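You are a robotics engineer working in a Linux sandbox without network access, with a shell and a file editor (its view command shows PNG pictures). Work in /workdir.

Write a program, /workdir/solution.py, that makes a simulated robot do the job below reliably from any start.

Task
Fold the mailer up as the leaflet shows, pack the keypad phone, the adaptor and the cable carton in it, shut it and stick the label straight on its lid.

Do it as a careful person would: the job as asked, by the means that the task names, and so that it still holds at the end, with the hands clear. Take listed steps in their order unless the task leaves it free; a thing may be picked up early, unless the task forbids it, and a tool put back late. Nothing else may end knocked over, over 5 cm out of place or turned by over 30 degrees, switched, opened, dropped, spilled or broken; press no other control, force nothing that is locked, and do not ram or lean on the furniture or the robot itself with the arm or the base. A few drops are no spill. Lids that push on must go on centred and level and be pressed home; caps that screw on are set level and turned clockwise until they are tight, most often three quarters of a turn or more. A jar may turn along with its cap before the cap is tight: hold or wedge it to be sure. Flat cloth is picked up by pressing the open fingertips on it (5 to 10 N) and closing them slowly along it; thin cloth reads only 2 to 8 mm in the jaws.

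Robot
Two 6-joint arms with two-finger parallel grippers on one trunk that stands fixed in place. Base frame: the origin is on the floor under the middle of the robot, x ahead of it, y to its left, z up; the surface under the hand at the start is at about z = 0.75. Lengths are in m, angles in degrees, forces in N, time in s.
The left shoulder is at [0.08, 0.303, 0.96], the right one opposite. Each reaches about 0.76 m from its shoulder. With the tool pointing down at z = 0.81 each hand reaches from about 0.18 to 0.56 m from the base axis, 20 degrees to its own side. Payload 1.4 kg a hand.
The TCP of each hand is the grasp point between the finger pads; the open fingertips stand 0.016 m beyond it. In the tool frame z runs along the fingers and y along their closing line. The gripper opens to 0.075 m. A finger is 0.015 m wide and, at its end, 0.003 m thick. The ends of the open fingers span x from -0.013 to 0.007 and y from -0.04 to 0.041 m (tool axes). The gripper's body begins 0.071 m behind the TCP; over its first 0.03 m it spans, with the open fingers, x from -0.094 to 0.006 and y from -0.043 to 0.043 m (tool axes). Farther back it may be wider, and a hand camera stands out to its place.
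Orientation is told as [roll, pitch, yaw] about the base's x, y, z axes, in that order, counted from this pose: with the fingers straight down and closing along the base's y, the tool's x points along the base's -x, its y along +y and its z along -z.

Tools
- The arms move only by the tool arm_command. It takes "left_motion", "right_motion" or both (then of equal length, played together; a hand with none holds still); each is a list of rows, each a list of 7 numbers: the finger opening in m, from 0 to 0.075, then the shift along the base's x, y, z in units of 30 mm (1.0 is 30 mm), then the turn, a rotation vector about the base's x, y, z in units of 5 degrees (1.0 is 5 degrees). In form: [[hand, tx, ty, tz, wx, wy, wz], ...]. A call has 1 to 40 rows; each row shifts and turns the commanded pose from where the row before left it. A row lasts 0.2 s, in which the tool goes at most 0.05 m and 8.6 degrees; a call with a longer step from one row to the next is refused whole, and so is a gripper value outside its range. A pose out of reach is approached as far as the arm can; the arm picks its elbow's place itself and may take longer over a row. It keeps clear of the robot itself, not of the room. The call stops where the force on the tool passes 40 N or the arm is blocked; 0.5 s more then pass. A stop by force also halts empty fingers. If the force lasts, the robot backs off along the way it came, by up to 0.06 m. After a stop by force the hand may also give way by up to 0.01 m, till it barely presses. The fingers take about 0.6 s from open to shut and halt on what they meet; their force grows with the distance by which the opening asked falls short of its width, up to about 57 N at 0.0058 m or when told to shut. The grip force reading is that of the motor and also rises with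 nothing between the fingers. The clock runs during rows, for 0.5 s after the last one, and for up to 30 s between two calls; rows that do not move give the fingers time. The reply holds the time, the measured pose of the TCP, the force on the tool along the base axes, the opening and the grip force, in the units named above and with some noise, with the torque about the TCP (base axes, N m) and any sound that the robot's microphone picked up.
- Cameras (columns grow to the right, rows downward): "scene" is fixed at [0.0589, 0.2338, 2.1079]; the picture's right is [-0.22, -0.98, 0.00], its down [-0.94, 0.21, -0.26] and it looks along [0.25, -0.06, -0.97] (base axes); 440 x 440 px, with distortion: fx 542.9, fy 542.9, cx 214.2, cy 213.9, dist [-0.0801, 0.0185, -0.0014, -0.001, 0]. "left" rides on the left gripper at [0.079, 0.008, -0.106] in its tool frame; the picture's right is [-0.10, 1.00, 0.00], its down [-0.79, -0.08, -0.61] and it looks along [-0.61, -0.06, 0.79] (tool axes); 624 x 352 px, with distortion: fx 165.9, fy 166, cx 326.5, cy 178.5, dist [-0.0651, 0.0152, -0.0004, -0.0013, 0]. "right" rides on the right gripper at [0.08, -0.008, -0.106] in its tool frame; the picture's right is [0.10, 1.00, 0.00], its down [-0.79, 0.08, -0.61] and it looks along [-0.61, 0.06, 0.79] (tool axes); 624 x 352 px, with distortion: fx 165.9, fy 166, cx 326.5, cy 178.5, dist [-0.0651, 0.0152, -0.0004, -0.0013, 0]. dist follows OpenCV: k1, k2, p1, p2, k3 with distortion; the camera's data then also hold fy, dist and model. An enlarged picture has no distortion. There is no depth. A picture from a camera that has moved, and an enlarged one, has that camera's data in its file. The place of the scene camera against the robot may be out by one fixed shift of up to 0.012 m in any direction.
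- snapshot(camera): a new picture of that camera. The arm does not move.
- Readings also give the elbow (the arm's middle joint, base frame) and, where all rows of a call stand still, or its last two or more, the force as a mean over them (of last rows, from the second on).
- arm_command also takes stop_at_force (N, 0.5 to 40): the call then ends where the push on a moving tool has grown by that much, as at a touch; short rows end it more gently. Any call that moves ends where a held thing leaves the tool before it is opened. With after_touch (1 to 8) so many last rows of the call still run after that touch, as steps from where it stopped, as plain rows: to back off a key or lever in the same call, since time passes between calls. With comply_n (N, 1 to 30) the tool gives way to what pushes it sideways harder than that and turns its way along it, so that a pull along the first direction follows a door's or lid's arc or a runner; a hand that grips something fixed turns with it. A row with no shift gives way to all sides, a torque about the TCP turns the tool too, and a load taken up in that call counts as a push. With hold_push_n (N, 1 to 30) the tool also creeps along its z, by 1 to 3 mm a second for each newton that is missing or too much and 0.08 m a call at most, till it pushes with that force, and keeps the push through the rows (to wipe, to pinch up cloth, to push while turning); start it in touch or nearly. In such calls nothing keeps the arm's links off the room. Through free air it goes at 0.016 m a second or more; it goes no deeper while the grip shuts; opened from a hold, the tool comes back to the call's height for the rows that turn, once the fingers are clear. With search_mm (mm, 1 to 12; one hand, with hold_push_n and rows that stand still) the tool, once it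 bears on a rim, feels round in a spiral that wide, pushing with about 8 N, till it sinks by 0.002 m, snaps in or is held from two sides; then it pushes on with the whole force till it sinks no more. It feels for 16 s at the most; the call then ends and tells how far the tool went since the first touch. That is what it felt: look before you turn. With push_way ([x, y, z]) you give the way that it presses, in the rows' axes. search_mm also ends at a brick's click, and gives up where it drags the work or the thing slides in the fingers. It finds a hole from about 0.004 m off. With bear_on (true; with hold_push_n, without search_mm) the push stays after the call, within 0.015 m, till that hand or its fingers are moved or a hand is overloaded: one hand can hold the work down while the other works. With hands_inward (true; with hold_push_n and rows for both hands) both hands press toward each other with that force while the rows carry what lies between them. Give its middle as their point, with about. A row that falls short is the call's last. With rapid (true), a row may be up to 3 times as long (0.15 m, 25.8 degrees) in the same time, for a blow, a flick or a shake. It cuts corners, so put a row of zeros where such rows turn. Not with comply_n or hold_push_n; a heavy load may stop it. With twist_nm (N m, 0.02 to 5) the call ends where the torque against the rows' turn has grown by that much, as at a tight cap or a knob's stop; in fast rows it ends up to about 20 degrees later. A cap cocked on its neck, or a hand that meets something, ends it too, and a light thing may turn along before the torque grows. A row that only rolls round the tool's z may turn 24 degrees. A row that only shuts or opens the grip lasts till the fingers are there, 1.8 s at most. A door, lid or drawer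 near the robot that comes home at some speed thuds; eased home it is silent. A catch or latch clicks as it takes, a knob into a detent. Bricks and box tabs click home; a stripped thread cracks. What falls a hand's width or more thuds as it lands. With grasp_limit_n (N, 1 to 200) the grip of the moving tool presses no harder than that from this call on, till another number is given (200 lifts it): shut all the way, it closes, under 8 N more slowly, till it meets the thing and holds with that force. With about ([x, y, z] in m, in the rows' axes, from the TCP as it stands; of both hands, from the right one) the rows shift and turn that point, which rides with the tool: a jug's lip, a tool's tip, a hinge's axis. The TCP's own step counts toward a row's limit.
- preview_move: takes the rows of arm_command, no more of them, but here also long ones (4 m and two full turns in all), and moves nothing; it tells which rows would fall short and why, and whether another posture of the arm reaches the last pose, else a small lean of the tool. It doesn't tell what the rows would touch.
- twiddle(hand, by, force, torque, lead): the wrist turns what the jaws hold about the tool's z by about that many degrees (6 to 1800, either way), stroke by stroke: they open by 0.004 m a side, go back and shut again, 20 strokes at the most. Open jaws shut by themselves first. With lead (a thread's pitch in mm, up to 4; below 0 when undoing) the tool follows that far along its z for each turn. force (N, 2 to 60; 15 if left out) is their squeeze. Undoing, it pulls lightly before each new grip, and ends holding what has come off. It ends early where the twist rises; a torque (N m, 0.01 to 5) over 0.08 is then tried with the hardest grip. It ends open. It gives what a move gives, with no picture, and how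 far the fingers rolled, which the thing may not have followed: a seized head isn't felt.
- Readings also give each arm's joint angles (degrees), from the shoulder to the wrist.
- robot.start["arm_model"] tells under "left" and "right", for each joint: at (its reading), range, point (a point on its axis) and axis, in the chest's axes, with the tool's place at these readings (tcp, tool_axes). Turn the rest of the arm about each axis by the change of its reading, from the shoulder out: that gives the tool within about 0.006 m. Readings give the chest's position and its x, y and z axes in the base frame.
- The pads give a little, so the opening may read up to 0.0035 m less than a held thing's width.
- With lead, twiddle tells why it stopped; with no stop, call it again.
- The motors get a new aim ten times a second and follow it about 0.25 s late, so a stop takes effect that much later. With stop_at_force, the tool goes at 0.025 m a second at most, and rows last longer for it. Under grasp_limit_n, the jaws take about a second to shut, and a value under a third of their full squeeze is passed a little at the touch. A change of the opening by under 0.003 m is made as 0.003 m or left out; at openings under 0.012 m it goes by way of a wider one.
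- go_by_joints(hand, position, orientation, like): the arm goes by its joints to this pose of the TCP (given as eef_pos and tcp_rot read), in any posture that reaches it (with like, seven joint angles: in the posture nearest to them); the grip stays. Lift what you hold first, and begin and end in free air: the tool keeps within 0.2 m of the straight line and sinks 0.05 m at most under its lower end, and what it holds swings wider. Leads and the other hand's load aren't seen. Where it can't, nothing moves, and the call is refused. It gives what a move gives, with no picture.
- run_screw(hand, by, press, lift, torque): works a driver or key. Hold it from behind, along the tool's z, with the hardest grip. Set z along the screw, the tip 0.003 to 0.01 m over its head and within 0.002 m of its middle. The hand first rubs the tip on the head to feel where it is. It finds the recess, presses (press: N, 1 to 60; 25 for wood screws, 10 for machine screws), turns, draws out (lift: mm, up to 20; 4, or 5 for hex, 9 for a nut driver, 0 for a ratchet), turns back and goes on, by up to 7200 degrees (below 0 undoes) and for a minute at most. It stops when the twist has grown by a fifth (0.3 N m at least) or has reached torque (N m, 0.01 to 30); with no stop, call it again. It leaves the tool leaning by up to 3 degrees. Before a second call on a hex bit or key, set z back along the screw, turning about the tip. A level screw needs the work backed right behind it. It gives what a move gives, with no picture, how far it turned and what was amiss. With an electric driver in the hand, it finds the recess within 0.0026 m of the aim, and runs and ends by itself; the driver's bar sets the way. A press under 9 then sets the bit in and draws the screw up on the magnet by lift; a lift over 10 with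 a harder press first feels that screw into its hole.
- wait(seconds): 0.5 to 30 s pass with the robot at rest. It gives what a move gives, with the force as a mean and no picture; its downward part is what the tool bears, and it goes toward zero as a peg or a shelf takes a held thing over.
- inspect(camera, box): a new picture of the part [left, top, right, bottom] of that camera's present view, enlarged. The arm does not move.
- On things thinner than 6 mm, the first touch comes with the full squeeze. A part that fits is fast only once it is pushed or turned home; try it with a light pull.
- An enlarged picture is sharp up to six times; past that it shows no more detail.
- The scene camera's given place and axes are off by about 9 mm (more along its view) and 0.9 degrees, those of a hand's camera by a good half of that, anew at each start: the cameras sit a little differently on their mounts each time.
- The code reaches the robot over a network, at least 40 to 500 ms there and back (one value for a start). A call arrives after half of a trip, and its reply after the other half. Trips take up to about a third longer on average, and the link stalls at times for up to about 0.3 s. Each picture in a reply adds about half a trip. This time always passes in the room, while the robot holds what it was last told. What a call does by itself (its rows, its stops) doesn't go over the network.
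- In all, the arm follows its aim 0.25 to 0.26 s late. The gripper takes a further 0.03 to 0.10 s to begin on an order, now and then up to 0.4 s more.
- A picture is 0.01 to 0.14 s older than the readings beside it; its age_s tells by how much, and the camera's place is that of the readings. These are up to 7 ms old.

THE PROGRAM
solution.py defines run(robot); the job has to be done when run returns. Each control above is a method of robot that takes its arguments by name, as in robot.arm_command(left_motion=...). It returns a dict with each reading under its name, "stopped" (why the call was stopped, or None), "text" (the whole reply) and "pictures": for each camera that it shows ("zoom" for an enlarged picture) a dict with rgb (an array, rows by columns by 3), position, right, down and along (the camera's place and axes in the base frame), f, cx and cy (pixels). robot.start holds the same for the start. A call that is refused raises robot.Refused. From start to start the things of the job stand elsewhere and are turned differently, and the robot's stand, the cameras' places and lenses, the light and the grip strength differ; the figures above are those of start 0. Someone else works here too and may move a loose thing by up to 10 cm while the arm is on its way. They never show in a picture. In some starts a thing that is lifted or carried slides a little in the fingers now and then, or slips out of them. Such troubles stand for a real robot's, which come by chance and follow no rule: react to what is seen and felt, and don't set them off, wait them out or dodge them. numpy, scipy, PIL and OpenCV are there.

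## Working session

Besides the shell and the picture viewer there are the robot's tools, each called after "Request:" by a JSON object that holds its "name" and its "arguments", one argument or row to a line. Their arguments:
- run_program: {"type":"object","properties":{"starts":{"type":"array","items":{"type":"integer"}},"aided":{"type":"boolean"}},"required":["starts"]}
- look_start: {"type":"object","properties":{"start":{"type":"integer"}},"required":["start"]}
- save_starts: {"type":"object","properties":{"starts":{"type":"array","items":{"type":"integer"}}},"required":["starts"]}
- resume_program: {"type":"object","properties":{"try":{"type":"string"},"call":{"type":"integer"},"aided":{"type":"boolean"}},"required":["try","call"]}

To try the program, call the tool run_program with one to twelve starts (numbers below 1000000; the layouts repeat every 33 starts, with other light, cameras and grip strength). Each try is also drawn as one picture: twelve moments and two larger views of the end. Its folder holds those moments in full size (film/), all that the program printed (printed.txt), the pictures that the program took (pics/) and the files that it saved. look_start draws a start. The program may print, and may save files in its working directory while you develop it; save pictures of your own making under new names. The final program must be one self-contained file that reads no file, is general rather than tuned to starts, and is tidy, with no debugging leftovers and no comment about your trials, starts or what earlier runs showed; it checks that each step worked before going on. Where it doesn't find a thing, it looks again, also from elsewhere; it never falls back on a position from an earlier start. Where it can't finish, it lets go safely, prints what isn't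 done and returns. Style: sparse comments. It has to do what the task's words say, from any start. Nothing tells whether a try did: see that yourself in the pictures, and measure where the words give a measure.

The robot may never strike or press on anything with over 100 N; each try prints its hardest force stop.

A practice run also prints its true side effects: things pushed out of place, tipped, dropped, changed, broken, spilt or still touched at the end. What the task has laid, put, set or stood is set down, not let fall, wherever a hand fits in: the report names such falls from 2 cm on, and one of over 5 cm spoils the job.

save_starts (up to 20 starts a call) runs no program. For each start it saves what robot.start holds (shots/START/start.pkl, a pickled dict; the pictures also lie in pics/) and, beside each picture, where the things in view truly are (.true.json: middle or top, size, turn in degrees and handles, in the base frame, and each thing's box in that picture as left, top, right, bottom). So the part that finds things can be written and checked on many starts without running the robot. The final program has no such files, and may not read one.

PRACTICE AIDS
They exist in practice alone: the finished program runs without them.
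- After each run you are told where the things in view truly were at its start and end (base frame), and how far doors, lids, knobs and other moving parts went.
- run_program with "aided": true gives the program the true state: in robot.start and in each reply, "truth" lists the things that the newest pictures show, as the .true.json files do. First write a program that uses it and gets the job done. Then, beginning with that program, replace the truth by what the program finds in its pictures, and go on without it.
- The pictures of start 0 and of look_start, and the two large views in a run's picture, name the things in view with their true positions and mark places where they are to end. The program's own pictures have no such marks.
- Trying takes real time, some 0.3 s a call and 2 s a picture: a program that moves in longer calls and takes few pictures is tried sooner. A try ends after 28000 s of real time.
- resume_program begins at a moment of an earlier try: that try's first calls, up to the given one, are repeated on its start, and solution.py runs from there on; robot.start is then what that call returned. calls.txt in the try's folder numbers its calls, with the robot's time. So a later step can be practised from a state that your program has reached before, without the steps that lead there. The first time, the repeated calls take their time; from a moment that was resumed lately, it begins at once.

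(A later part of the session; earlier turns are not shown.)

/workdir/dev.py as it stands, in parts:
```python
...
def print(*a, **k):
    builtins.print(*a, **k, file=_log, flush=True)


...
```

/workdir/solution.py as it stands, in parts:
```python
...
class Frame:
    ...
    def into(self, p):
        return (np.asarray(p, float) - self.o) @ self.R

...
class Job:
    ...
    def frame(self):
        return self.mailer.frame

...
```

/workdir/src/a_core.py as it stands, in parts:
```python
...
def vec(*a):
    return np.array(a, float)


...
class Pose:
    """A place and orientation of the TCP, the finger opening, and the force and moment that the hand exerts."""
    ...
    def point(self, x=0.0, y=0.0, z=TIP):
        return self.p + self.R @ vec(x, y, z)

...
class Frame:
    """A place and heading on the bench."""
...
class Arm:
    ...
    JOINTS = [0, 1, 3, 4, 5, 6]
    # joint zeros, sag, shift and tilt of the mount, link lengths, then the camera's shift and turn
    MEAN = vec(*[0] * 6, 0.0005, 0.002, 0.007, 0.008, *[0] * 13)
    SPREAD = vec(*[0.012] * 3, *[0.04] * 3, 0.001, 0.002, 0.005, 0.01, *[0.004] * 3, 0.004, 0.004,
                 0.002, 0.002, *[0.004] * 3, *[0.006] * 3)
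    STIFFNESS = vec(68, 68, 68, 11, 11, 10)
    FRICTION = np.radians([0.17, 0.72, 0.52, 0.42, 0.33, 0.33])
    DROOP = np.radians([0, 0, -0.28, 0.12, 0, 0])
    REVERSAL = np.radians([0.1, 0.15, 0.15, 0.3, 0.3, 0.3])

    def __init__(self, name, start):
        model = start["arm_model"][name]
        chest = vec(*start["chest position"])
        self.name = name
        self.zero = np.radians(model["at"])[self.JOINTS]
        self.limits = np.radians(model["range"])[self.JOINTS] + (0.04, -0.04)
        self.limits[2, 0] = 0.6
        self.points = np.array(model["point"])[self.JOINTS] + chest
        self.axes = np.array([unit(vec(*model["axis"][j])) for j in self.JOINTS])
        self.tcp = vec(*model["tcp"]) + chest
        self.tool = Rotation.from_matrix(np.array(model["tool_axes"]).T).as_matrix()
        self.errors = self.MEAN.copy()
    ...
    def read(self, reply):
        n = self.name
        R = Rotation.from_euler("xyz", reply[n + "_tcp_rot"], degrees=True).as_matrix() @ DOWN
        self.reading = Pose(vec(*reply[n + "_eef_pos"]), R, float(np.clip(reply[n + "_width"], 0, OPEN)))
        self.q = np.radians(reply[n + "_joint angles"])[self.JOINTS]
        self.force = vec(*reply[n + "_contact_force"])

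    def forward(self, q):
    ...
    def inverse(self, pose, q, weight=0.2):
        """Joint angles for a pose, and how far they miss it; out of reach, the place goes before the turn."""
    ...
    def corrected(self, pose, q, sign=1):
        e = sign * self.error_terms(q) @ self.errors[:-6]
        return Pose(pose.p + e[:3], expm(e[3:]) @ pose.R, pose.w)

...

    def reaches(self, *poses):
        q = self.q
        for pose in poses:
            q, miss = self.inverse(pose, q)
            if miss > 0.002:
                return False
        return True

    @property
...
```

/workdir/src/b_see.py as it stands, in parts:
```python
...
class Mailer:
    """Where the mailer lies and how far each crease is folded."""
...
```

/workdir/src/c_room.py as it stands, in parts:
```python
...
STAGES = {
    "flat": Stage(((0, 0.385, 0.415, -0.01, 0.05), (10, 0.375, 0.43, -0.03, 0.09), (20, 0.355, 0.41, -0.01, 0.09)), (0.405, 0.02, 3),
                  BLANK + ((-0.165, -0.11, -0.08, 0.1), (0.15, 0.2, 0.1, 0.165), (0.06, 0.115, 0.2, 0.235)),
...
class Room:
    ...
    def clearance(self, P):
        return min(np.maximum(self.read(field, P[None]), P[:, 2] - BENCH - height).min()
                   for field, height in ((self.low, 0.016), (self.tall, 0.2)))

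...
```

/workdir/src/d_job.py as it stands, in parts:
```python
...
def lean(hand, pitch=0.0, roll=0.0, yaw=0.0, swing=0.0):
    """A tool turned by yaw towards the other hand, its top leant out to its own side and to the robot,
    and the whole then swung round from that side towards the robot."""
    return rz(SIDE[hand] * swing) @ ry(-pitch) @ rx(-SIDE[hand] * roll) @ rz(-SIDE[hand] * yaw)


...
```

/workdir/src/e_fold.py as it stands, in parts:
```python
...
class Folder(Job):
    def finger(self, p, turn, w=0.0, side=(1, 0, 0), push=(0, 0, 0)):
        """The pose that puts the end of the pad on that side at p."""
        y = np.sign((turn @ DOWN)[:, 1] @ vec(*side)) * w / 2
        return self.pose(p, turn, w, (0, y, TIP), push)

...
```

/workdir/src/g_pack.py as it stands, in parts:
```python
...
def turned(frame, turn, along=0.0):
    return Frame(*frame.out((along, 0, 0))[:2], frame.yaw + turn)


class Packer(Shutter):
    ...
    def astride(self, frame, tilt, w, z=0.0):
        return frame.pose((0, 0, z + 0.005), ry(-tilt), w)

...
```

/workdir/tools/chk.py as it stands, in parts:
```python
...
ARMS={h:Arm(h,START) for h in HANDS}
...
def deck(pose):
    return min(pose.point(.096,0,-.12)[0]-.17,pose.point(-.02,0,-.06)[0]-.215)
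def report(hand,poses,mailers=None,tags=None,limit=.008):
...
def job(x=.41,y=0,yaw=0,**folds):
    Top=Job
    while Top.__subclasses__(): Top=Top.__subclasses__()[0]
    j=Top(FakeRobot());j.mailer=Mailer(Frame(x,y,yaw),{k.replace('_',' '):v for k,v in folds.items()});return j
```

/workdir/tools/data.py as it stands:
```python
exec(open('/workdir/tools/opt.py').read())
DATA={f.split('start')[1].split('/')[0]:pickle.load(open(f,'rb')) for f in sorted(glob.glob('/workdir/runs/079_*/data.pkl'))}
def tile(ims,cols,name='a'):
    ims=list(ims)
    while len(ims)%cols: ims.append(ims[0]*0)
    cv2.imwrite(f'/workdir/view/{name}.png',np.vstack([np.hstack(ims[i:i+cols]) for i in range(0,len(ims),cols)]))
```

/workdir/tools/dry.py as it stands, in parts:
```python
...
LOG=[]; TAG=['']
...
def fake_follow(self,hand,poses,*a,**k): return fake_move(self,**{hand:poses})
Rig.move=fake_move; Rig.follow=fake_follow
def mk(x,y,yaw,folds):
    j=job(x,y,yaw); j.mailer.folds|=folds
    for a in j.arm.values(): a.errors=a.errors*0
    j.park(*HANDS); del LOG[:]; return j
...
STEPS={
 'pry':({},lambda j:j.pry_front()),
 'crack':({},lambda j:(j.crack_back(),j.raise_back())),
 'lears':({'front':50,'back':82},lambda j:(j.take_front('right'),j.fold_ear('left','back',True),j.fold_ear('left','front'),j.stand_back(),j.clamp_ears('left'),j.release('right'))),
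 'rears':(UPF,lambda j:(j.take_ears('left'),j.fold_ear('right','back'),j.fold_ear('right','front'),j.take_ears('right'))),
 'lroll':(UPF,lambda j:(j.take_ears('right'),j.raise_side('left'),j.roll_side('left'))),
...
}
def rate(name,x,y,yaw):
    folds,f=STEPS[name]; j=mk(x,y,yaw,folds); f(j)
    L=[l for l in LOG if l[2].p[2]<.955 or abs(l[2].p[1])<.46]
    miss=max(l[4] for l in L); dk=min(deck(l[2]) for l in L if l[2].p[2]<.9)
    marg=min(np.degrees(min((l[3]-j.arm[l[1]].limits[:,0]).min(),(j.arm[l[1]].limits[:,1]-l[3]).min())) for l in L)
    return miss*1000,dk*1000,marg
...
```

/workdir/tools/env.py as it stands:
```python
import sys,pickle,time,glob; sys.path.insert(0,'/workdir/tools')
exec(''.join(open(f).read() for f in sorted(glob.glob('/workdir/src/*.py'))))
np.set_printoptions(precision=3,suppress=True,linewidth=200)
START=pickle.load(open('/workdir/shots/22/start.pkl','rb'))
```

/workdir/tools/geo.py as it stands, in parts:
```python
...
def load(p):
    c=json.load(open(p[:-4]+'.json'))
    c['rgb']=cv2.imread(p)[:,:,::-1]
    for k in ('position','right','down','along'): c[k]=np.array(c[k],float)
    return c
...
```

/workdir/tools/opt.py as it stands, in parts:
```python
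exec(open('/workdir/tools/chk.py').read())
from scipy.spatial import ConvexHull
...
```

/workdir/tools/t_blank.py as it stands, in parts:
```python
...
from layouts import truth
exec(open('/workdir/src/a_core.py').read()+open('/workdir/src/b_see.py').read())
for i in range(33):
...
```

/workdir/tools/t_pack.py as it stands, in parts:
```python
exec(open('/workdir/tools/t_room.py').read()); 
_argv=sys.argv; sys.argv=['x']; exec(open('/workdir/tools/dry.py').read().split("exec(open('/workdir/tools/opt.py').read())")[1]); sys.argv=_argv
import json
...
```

```bash
cd /workdir && python3 - <<'E'
import re
p='src/a_core.py'; s=open(p).read()
s=s.replace('''    REVERSAL = np.radians([0.1, 0.15, 0.15, 0.3, 0.3, 0.3])
''','''    REVERSAL = np.radians([0.1, 0.15, 0.15, 0.3, 0.3, 0.3])
    # the corners of the hand, and the edge of the robot's deck (x, z) that the arm keeps them from
    HULL = np.array([(0.094, 0, -0.124)] + [(x, s * y, z) for s in (1, -1) for x, y, z in (
        (0.004, 0.055, -0.06), (-0.098, 0.052, -0.06), (0.002, 0.042, -0.022), (-0.05, 0.012, -0.142), (-0.025, 0.015, -0.195))])
    DECK = vec(0.154, 0.864)
''')
s=s.replace('''    def reaches(self, *poses):
        q = self.q
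        for pose in poses:
            q, miss = self.inverse(pose, q)
            if miss > 0.002:
                return False
        return True
''','''    def deck_gap(self, pose):
        corners = (self.HULL @ pose.R.T + pose.p)[:, ::2]
        return np.linalg.norm(np.maximum(corners - self.DECK, 0), axis=1).min() - 0.017

    def reaches(self, *poses, gap=0.008):
        q = self.q
        for pose in poses:
            q, miss = self.inverse(pose, q)
            if miss > 0.002 or self.deck_gap(self.corrected(pose, q, -1)) < gap:
                return False
        return True
''')
open(p,'w').write(s)
p='tools/chk.py'; s=open(p).read()
s=s.replace("    return min(pose.point(.096,0,-.12)[0]-.17,pose.point(-.02,0,-.06)[0]-.215)","    return ARMS['left'].deck_gap(pose)")
open(p,'w').write(s)
p='tools/dry.py'; s=open(p).read()
s=s.replace("Rig.move=fake_move;","Folder.pinches=lambda s,h:True\nJob.measure=lambda s,*n:(Mailer(s.frame,s.mailer.folds|{'back':87}),1)\nRig.move=fake_move;")
s=s.replace("dk=min(deck(l[2]) for l in L if l[2].p[2]<.9)","dk=min(deck(cmd(j.arm[l[1]],l[2],l[3])) for l in L)")
s=s.replace("def rate(","def cmd(a,pose,q):\n    p,R=a.forward(q+a.forward(q)[2].T@pose.load/a.STIFFNESS)[:2]; return Pose(p,R,0)\ndef rate(")
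open(p,'w').write(s)
E
cat > /tmp/t2.py <<'E'
exec(open('/workdir/tools/dry.py').read())
j=job(); 
for nm,f in (('s4',Frame(.236,.251,66)),('s5',Frame(.219,.318,-94))):
  for turn in (0,180):
    print(nm,turn,[[round(1000*deck(j.astride(turned(f,turn),t,.07,z))) for z in (0,.065,.13)] for t in (0,20,33)])
for name in STEPS:
    print('=====',name)
    for yaw in (0,5,10,15,20):
        print(yaw,[ '%.3f: %s'%(x,'/'.join('%d'%v for v in rate(name,x,.02 if name!='shut' else .08,yaw))) for x in (.37,.385,.40)],flush=True)
E
python3 /tmp/t2.py; grep -n "\.pick\|spot" runs/085_start4/log.txt runs/085_start5/log.txt | head -20
```

```text
s4 0 [[13, 26, 56], [3, 16, 50], [-3, 5, 45]]
s4 180 [[-17, 15, 57], [-9, 33, 58], [3, 36, 57]]
s5 0 [[-11, 6, 46], [-8, 7, 44], [-4, 5, 40]]
s5 180 [[-7, 6, 46], [-9, 5, 43], [-10, 2, 39]]
===== pry
0 ['0.370: 0/42/11', '0.385: 0/56/8', '0.400: 0/70/5']
5 ['0.370: 0/39/13', '0.385: 0/53/11', '0.400: 0/66/7']
10 ['0.370: 0/36/16', '0.385: 0/50/13', '0.400: 0/64/10']
15 ['0.370: 0/35/19', '0.385: 0/49/16', '0.400: 0/63/13']
20 ['0.370: 0/34/22', '0.385: 0/48/19', '0.400: 0/62/16']
===== crack
0 ['0.370: 0/-17/13', '0.385: 0/-2/13', '0.400: 0/12/13']
5 ['0.370: 0/-17/13', '0.385: 0/-3/13', '0.400: 0/11/13']
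10 ['0.370: 0/-17/14', '0.385: 0/-2/14', '0.400: 0/12/14']
15 ['0.370: 0/-14/13', '0.385: 0/0/15', '0.400: 0/15/15']
20 ['0.370: 0/-9/11', '0.385: 0/5/13', '0.400: 0/20/14']
===== lears
0 ['0.370: 0/-8/12', '0.385: 0/-5/13', '0.400: 0/7/13']
5 ['0.370: 0/-8/11', '0.385: 0/-5/13', '0.400: 0/7/13']
10 ['0.370: 0/-8/10', '0.385: 0/-3/12', '0.400: 0/9/14']
15 ['0.370: 0/-8/5', '0.385: 0/0/8', '0.400: 0/13/11']
20 ['0.370: 0/-8/1', '0.385: 0/4/4', '0.400: 0/19/7']
===== rears
0 ['0.370: 0/17/18', '0.385: 0/31/20', '0.400: 0/45/23']
5 ['0.370: 0/11/19', '0.385: 0/25/21', '0.400: 0/39/24']
10 ['0.370: 0/7/20', '0.385: 0/20/23', '0.400: 0/34/27']
15 ['0.370: 0/3/23', '0.385: 0/17/26', '0.400: 0/31/26']
20 ['0.370: 0/1/22', '0.385: 0/15/22', '0.400: 0/29/21']
===== lroll
0 ['0.370: 0/2/25', '0.385: 0/15/25', '0.400: 0/29/25']
5 ['0.370: 0/-2/26', '0.385: 0/10/26', '0.400: 0/23/27']
10 ['0.370: 0/-7/18', '0.385: 0/6/21', '0.400: 0/19/25']
15 ['0.370: 0/-17/10', '0.385: 0/-3/13', '0.400: 0/11/16']
20 ['0.370: 0/-17/1', '0.385: 0/-17/5', '0.400: 0/-13/8']
===== rroll
0 ['0.370: 0/5/27', '0.385: 0/18/28', '0.400: 0/32/28']
5 ['0.370: 0/11/26', '0.385: 0/25/26', '0.400: 0/38/26']
10 ['0.370: 0/7/25', '0.385: 0/20/25', '0.400: 0/34/25']
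15 ['0.370: 0/3/24', '0.385: 0/17/24', '0.400: 0/31/24']
20 ['0.370: 0/1/24', '0.385: 0/15/24', '0.400: 0/29/24']
===== shut
0 ['0.370: 8/44/0', '0.385: 6/59/0', '0.400: 5/73/0']
5 ['0.370: 0/40/3', '0.385: 0/55/4', '0.400: 0/69/2']
10 ['0.370: 0/27/5', '0.385: 0/42/4', '0.400: 0/57/1']
15 ['0.370: 0/16/4', '0.385: 0/30/2', '0.400: 1/45/0']
20 ['0.370: 23/6/0', '0.385: 14/21/0', '0.400: 19/35/0']
runs/085_start4/log.txt:5:   .spot keypad phone (0.237 0.252 66) [ 1 -2  8] -1 t0
runs/085_start4/log.txt:6:   .spot adaptor (0.478 0.218 104) [ 5 -2 11] 0 t0
runs/085_start4/log.txt:7:   .spot cable carton (0.352 0.302 30) [ 3 -3  9] -2 t0
runs/085_start4/log.txt:12:   .spot keypad phone (0.237 0.252 66) [ 1 -2  8] -1 t0
runs/085_start4/log.txt:17:   .spot keypad phone None None
runs/085_start4/log.txt:18:   .pick False keypad phone (0, 27) w72
runs/085_start4/log.txt:20:   .spot keypad phone (0.237 0.252 66) [ 1 -2  8] -1 t0
runs/085_start4/log.txt:25:   .spot keypad phone None None
runs/085_start4/log.txt:26:   .pick False keypad phone (0, 27) w72
runs/085_start4/log.txt:28:   .spot keypad phone (0.236 0.251 66) [ 3 -3  8] -1 t0
runs/085_start4/log.txt:33:   .spot keypad phone None None
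runs/085_start4/log.txt:34:   .pick False keypad phone (0, 27) w72
runs/085_start4/log.txt:36:   .spot keypad phone (0.236 0.251 66) [ 3 -3  8] -1 t0
runs/085_start4/log.txt:41:   .spot keypad phone None None
runs/085_start4/log.txt:42:   .pick False keypad phone (0, 27) w72
runs/085_start4/log.txt:44:   .spot keypad phone (0.236 0.251 66) [ 3 -3  8] -1 t0
runs/085_start4/log.txt:49:   .spot keypad phone None None
runs/085_start4/log.txt:50:   .pick False keypad phone (0, 27) w72
runs/085_start5/log.txt:5:   .spot keypad phone (0.220 0.322 -94) [2 9 8] 1 t0
runs/085_start5/log.txt:6:   .spot adaptor (0.333 0.366 90) [ 8 -9 11] 0 t0
```

```bash
cd /workdir && cat tools/t_room.py | head -60; cat exp.py; cat runs/086_start22/log.txt | head -12 | cut -c1-400; ls runs/086_start22; grep -n "preview" -r tools/*.py | head
```

```text
exec(open('/workdir/tools/data.py').read())
def setup(d):
    tone=View(d['start']['pictures']['scene']).tone(); V=lambda k:View(d[k]['pic'],tone)
    v=V('scene'); o=V('over'); sc,m=search_blank(o)
    x,_,share=fit_outline(lambda x:([o],m.varied(x)),vec(.02,.02,.1),(6,4,3)); m=m.varied(x)
    T=things_to_pack(); out='%.2f %.2f'%(sc,share)
    for t in T:
        s0,f=t.search(v,vec(.48,.1),.5); s,t.frame=t.refine(v,f); out+=' %.2f'%s0
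    s,L=search_label(v,vec(.5,-.1),.5); out+=' L%.2f'%s
    return v,m,T,L,out
def draw(v,room,m,T,frames,way,moved,k,extra=()):
    t=room.top; px=v.project(np.dstack([t.x,t.y,t.x*0+BENCH])); im=v.sample(v.rgb,px)[...,::-1].copy()
    im[room.low<0]=im[room.low<0]//2+np.uint8((100,0,0)); im[room.tall<0]=im[room.tall<0]//2+np.uint8((0,0,100)); im[t.x<room.edge]//=3
    im=cv2.resize(im,None,fx=3,fy=3); P=lambda Q:np.round(t.cells(Q)[:,::-1]*3+1).astype(np.int32)
    for (n,f),c in zip(frames.items(),((255,0,255),(0,255,255),(0,255,0),(255,255,0))):
        for b in STAGES[n].low: cv2.polylines(im,[P(Frame(*f).out(corners_of(*b)))],1,c)
    cv2.polylines(im,[P(np.array([Frame(*f).out(MIDDLE) for f in way]))],0,(255,255,255),2)
    for x in moved: cv2.polylines(im,[P(x.frame.out(corners_of(*x.box())))],1,(0,0,255),2)
    for x,f in extra: cv2.polylines(im,[P(f.out(corners_of(*x.box())))],1,(255,255,255),2)
    im=im[::-1,::-1][140:590,60:660].copy(); cv2.putText(im,k,(5,20),0,.7,(0,255,255),2); return im
if sys.argv[0]=='t_room.py':
  ims=[]
  for k,d in DATA.items():
    v,m,T,L,out=setup(d); t0=time.time(); room=Room(v,m,T,L); c,frames,way,moved=room.plan(m.frame,T)
    print(k,out,'edge %.3f cost %.1f'%(room.edge,c),*['(%.3f %.2f %d)'%tuple(f) for f in frames.values()],[t.name[:3] for t in moved],len(way),'gap %.0f'%(1000*room.gap(room.low,way,BLANK)[1:].min()),'%.1fs'%(time.time()-t0))
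    need=room.needed(frames,way); ex=[]; old=[copy.copy(t) for t in moved]
    for t in moved:
        c,f=room.spots(t,need,[o for o in T if o is not t])[0]; t.frame=f; ex.append((t,f)); print('      ',t.name,'%.1f'%c,f.o[:2],f.yaw)
    ims.append(draw(v,room,m,T,frames,way,old,k,ex))
  tile(ims,3)
def run(robot): steps(robot)
left hand would fall short: row 3 (row 3: the arm would meet the robot's body; short by 0.183 m and 0.0 degrees; no clear posture reaches the last pose from here)
right hand would fall short: row 3 (row 3: the arm would meet the robot's body; short by 0.092 m and 0.0 degrees; no clear posture reaches the last pose from here)
left hand would fall short: row 3 (row 3: the arm would meet the robot's body; short by 0.082 m and 0.0 degrees; no clear posture reaches the last pose from here)
right hand would fall short: row 3 (row 3: the arm would meet the robot's body; short by 0.174 m and 0.0 degrees; no clear posture reaches the last pose from here)
left hand would fall short: row 3 (row 3: the arm would meet the robot's body; short by 0.112 m and 0.0 degrees; no clear posture reaches the last pose from here)
right hand would fall short: row 3 (row 3: the arm would meet the robot's body; short by 0.137 m and 0.0 degrees; no clear posture reaches the last pose from here)
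body.pkl
calls.txt
film
film.png
log.txt
pics
printed.txt
solution.py
```

```bash
cd /workdir && tail -30 runs/086_start22/solution.py; cat tools/data.py; python3 - <<'E'
import pickle
d=pickle.load(open('/workdir/runs/086_start22/body.pkl','rb'))
print(type(d),len(d)); print(d[0])
E
cat > /tmp/t2.py <<'E'
exec(open('/workdir/tools/dry.py').read())
for name in ('crack','lears','lroll'):
    folds,f=STEPS[name]; j=mk(.39,.02,5,folds); f(j)
    L=sorted([(deck(cmd(j.arm[l[1]],l[2],l[3])),i,l[1],j.frame.into(l[2].point())) for i,l in enumerate(LOG)])[:8]
    for l in L: print(name,'%.0f'%(1000*l[0]),*l[1:])
E
python3 /tmp/t2.py
```

```text
def steps(robot, first=None, last=None):
    j = begin(robot); t0 = time.time(); names = [s.__name__ for s in j.steps()]; res = 'all steps'
    for step in j.steps()[names.index(first) if first else 0:names.index(last) + 1 if last else None]:
        try: step()
        except Exception:
            print('#### FAIL', step.__name__, traceback.format_exc()[-700:]); res = 'exception in ' + step.__name__; break
        print('####', step.__name__, 'call', SPY.n, 't=%.0f' % SPY.clock, 'real %.0f' % (time.time() - t0)); say('####'); ckpt(step.__name__)
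        if FAILED.get(step.__name__, bool)(): print('#### ABORT', step.__name__); res = 'bad after ' + step.__name__; break
    builtins.print(res)
    return j

STATE=''
import re
def run(robot):
    j=begin(robot); rng=np.random.default_rng(0); out=[]
    for k in range(420):
        h=HANDS[k%2]; a=j.arm[h]
        turn=lean(h,rng.uniform(-10,55),rng.uniform(-15,50),rng.choice([0,90,90,-55,-90,45,rng.uniform(-100,110)]))
        R=turn@DOWN
        tip=vec(.40,SIDE[h]*rng.uniform(-.06,.42),BENCH+rng.choice([.003,.003,.02,.04,.07]))
        p=tip-TIP*R[:,2]
        if not a.reaches(Pose(p,R,.03)): continue
        w=rng.choice([0,.03,.07])
        rows=[[w,*((p+.1*UP-a.reading.p)/.03),*(np.degrees(logm(R@a.reading.R.T))/5)],[w,0,0,-.1/.03,0,0,0],[w,-.26/.03,0,0,0,0,0]]
        try: r=robot.preview_move(**{h+'_motion':[[float(x) for x in q] for q in rows]})
        except robot.Refused as e: print('refused',e); continue
        out.append((h,p,R,w,r['text']))
        if k<6: print(r['text'])
    pickle.dump(out,open('body.pkl','wb'))
exec(open('/workdir/tools/opt.py').read())
DATA={f.split('start')[1].split('/')[0]:pickle.load(open(f,'rb')) for f in sorted(glob.glob('/workdir/runs/079_*/data.pkl'))}
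def tile(ims,cols,name='a'):
    ims=list(ims)
    while len(ims)%cols: ims.append(ims[0]*0)
    cv2.imwrite(f'/workdir/view/{name}.png',np.vstack([np.hstack(ims[i:i+cols]) for i in range(0,len(ims),cols)]))
<class 'list'> 393
('left', array([0.39167141, 0.33107771, 0.76664307]), array([[-0.85352798,  0.02305606,  0.52053666],
       [ 0.        ,  0.99902051, -0.04424948],
       [-0.52104702, -0.03776817, -0.85269195]]), np.float64(0.03), "left hand would fall short: row 3 (row 3: the arm would meet the robot's body; short by 0.183 m and 0.0 degrees; no clear posture reaches the last pose from here)")
crack 2 6 right [-0.116 -0.055  0.02 ]
crack 2 0 right [-0.116 -0.055  0.058]
crack 4 7 right [-0.114 -0.055  0.014]
crack 6 36 right [-0.109 -0.055  0.072]
crack 21 9 right [-0.088 -0.055  0.035]
crack 25 8 right [-0.093 -0.055  0.014]
crack 25 10 right [-0.079 -0.055  0.027]
crack 25 11 right [-0.079 -0.055  0.027]
lears -1 1 right [-0.109 -0.04   0.067]
lears 29 2 right [-0.076 -0.04   0.028]
lears 29 3 right [-0.076 -0.04   0.028]
lears 38 50 left [0.014 0.092 0.022]
lears 38 0 right [-0.109 -0.04   0.117]
lears 59 22 left [-0.083  0.16   0.033]
lears 60 21 left [-0.103  0.19   0.123]
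lears 61 45 left [-0.02   0.092  0.1  ]
lroll 15 27 left [0.004 0.092 0.014]
lroll 28 28 left [0.004 0.092 0.012]
lroll 45 26 left [0.004 0.092 0.018]
lroll 46 4 right [ 0.006 -0.092  0.012]
lroll 46 12 right [ 0.006 -0.092  0.012]
lroll 53 25 left [0.004 0.092 0.018]
lroll 55 24 left [0.004 0.092 0.018]
lroll 56 23 left [0.004 0.088 0.03 ]
```

```bash
cd /workdir && cat > /tmp/t2.py <<'E'
exec(open('/workdir/tools/dry.py').read())
j=mk(.38,.02,5,{'front':10}); a=j.arm['right']
for roll in (18,26,34):
  for swing in (0,-10,-20,10):
    out=[]
    for u,z in ((-.126,.0065),(-.105,.0065)):
        p=j.finger((u,-.055,z),lean('right',34,roll,90,swing),.028,(-1,0,0)); q,miss=ik('right',p)
        out.append('deck %.0f miss %.0f %s'%(1000*deck(p),1000*miss,np.round(np.degrees(q)).astype(int)))
    print(roll,swing,*out,clearance(p,j.mailer,.02))
E
python3 /tmp/t2.py
sed -i 's/Stage(((0, 0.385, 0.415, -0.01, 0.05), (10, 0.375, 0.43, -0.03, 0.09), (20, 0.355, 0.41, -0.01, 0.09)), (0.405, 0.02, 3)/Stage(((0, 0.395, 0.415, -0.01, 0.05), (10, 0.395, 0.43, -0.03, 0.09), (20, 0.39, 0.41, -0.01, 0.09)), (0.41, 0.02, 3)/' src/c_room.py; cd tools && python3 t_room.py | grep -v "^   "
```

```text
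18 0 deck -6 miss 0 [ 65  19 149 -23 108 -41] deck 15 miss 0 [ 61  21 147 -23 106 -44] {'bench:tip': 3, 'bench:fin': 9, 'front:tip': -1, 'front:fin': -1}
18 -10 deck -16 miss 0 [ 62  18 153 -28 100 -52] deck 5 miss 0 [ 58  20 150 -27  98 -55] {'bench:tip': 3, 'bench:fin': 9, 'front:tip': -1, 'front:fin': -1}
18 -20 deck -17 miss 0 [ 59  17 155 -30  92 -62] deck -1 miss 0 [ 55  19 152 -29  90 -65] {'bench:tip': 3, 'bench:fin': 9, 'front:tip': -1, 'front:fin': -1, 'rfear:fin': 19}
18 10 deck 6 miss 0 [ 67  21 145 -16 114 -30] deck 27 miss 0 [ 63  22 143 -17 112 -34] {'bench:tip': 3, 'bench:fin': 9, 'front:tip': -1, 'front:fin': -1}
26 0 deck -10 miss 0 [ 61  19 156 -35 100 -45] deck 11 miss 0 [ 57  20 153 -35  97 -49] {'bench:tip': 3, 'bench:fin': 8, 'front:tip': -1, 'front:fin': -1}
26 -10 deck -16 miss 0 [ 58  18 158 -38  91 -56] deck 4 miss 0 [ 54  19 155 -36  88 -59] {'bench:tip': 3, 'bench:fin': 8, 'front:tip': -1, 'front:fin': -1, 'rfear:fin': 19}
26 -20 deck -17 miss 0 [ 53  17 159 -37  81 -67] deck 1 miss 0 [ 49  19 155 -35  79 -70] {'bench:tip': 3, 'bench:fin': 8, 'front:tip': -1, 'front:fin': -1, 'rfear:fin': 15}
26 10 deck -0 miss 0 [ 65  19 153 -31 109 -35] deck 21 miss 0 [ 61  21 150 -31 106 -38] {'bench:tip': 3, 'bench:fin': 8, 'front:tip': -1, 'front:fin': -1}
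34 0 deck -12 miss 0 [ 57  20 162 -49  91 -49] deck 9 miss 0 [ 53  21 158 -47  88 -52] {'bench:tip': 2, 'bench:fin': 6, 'front:tip': -1, 'front:fin': -1, 'rfear:fin': 19}
34 -10 deck -16 miss 0 [ 52  20 162 -48  80 -60] deck 5 miss 0 [ 48  21 158 -45  78 -62] {'bench:tip': 2, 'bench:fin': 6, 'front:tip': -1, 'front:fin': -1, 'rfear:fin': 15}
34 -20 deck -16 miss 0 [ 47  19 161 -43  70 -71] deck 5 miss 0 [ 43  21 157 -39  67 -74] {'bench:tip': 2, 'bench:fin': 6, 'front:tip': -1, 'front:fin': -1, 'rfear:fin': 11}
34 10 deck -5 miss 0 [ 61  21 160 -46 102 -39] deck 16 miss 0 [ 57  22 157 -45  99 -42] {'bench:tip': 2, 'bench:fin': 6, 'front:tip': -1, 'front:fin': -1}
101 0.86 0.79 0.91 0.92 0.86 L0.87 edge 0.303 cost 7.5 (0.395 0.01 5) (0.395 0.01 5) (0.395 0.01 5) (0.395 0.01 5) (0.395 0.01 5) (0.390 0.06 5) ['key', 'ada'] 18 gap 18 2.4s
103 0.90 0.85 0.90 0.91 0.90 L0.88 edge 0.183 cost 75.0 (0.395 0.01 10) (0.410 0.05 0) (0.405 0.03 10) (0.410 0.18 5) (0.400 0.06 5) (0.400 0.06 5) ['key', 'ada', 'cab'] 21 gap -37 2.5s
104 0.89 0.50 0.88 0.94 0.86 L0.81 edge 0.168 cost 77.6 (0.390 0.03 20) (0.405 0.08 5) (0.410 0.06 0) (0.410 0.18 0) (0.400 0.07 5) (0.400 0.07 5) ['ada', 'cab'] 12 gap -41 2.9s
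108 0.92 0.66 0.84 0.90 0.88 L0.89 edge 0.233 cost 9.6 (0.405 0.04 5) (0.395 0.08 5) (0.395 0.08 5) (0.405 0.16 5) (0.400 0.06 5) (0.400 0.06 5) ['key', 'cab'] 6 gap 31 2.3s
109 0.89 0.83 0.91 0.92 0.87 L0.93 edge 0.263 cost 10.2 (0.400 0.02 15) (0.410 0.03 5) (0.410 0.03 5) (0.405 0.06 5) (0.405 0.06 5) (0.405 0.06 5) ['key', 'ada', 'cab'] 11 gap 26 2.3s
116 0.89 0.73 0.86 0.92 0.86 L0.90 edge 0.318 cost 5.4 (0.410 0.03 5) (0.410 0.03 5) (0.410 0.03 5) (0.405 0.07 5) (0.405 0.07 5) (0.405 0.07 5) ['ada'] 24 gap 17 1.8s
118 0.88 0.43 0.92 0.92 0.89 L0.89 edge 0.228 cost 9.3 (0.390 -0.01 20) (0.400 0.02 10) (0.400 0.02 10) (0.405 0.09 5) (0.400 0.06 5) (0.400 0.06 5) ['key', 'cab'] 10 gap 15 2.3s
119 0.85 0.84 0.88 0.91 0.83 L0.77 edge 0.358 cost 2.6 (0.415 0.03 0) (0.415 0.03 0) (0.415 0.03 0) (0.415 0.06 5) (0.415 0.06 5) (0.415 0.06 5) [] 8 gap 14 2.2s
120 0.95 0.95 0.87 0.91 0.86 L0.90 edge 0.233 cost 14.0 (0.390 0.01 20) (0.410 0.03 10) (0.410 0.03 10) (0.410 0.10 5) (0.400 0.06 5) (0.400 0.06 5) ['key', 'ada', 'cab'] 12 gap -7 2.9s
125 0.90 0.82 0.87 0.92 0.86 L0.87 edge 0.183 cost 19.7 (0.395 0.04 0) (0.395 0.06 5) (0.395 0.06 5) (0.405 0.15 0) (0.400 0.06 5) (0.400 0.06 5) ['key', 'ada'] 11 gap -13 2.3s
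127 0.88 0.44 0.85 0.89 0.86 L0.76 edge 0.323 cost 5.6 (0.395 0.07 10) (0.390 0.05 0) (0.390 0.05 0) (0.390 0.05 0) (0.390 0.05 0) (0.390 0.07 5) ['key'] 8 gap 46 2.4s
131 0.94 0.99 0.90 0.90 0.88 L0.91 edge 0.298 cost 3.1 (0.395 0.05 0) (0.395 0.05 0) (0.395 0.05 0) (0.405 0.10 0) (0.400 0.06 5) (0.400 0.06 5) [] 6 gap 15 2.4s
```

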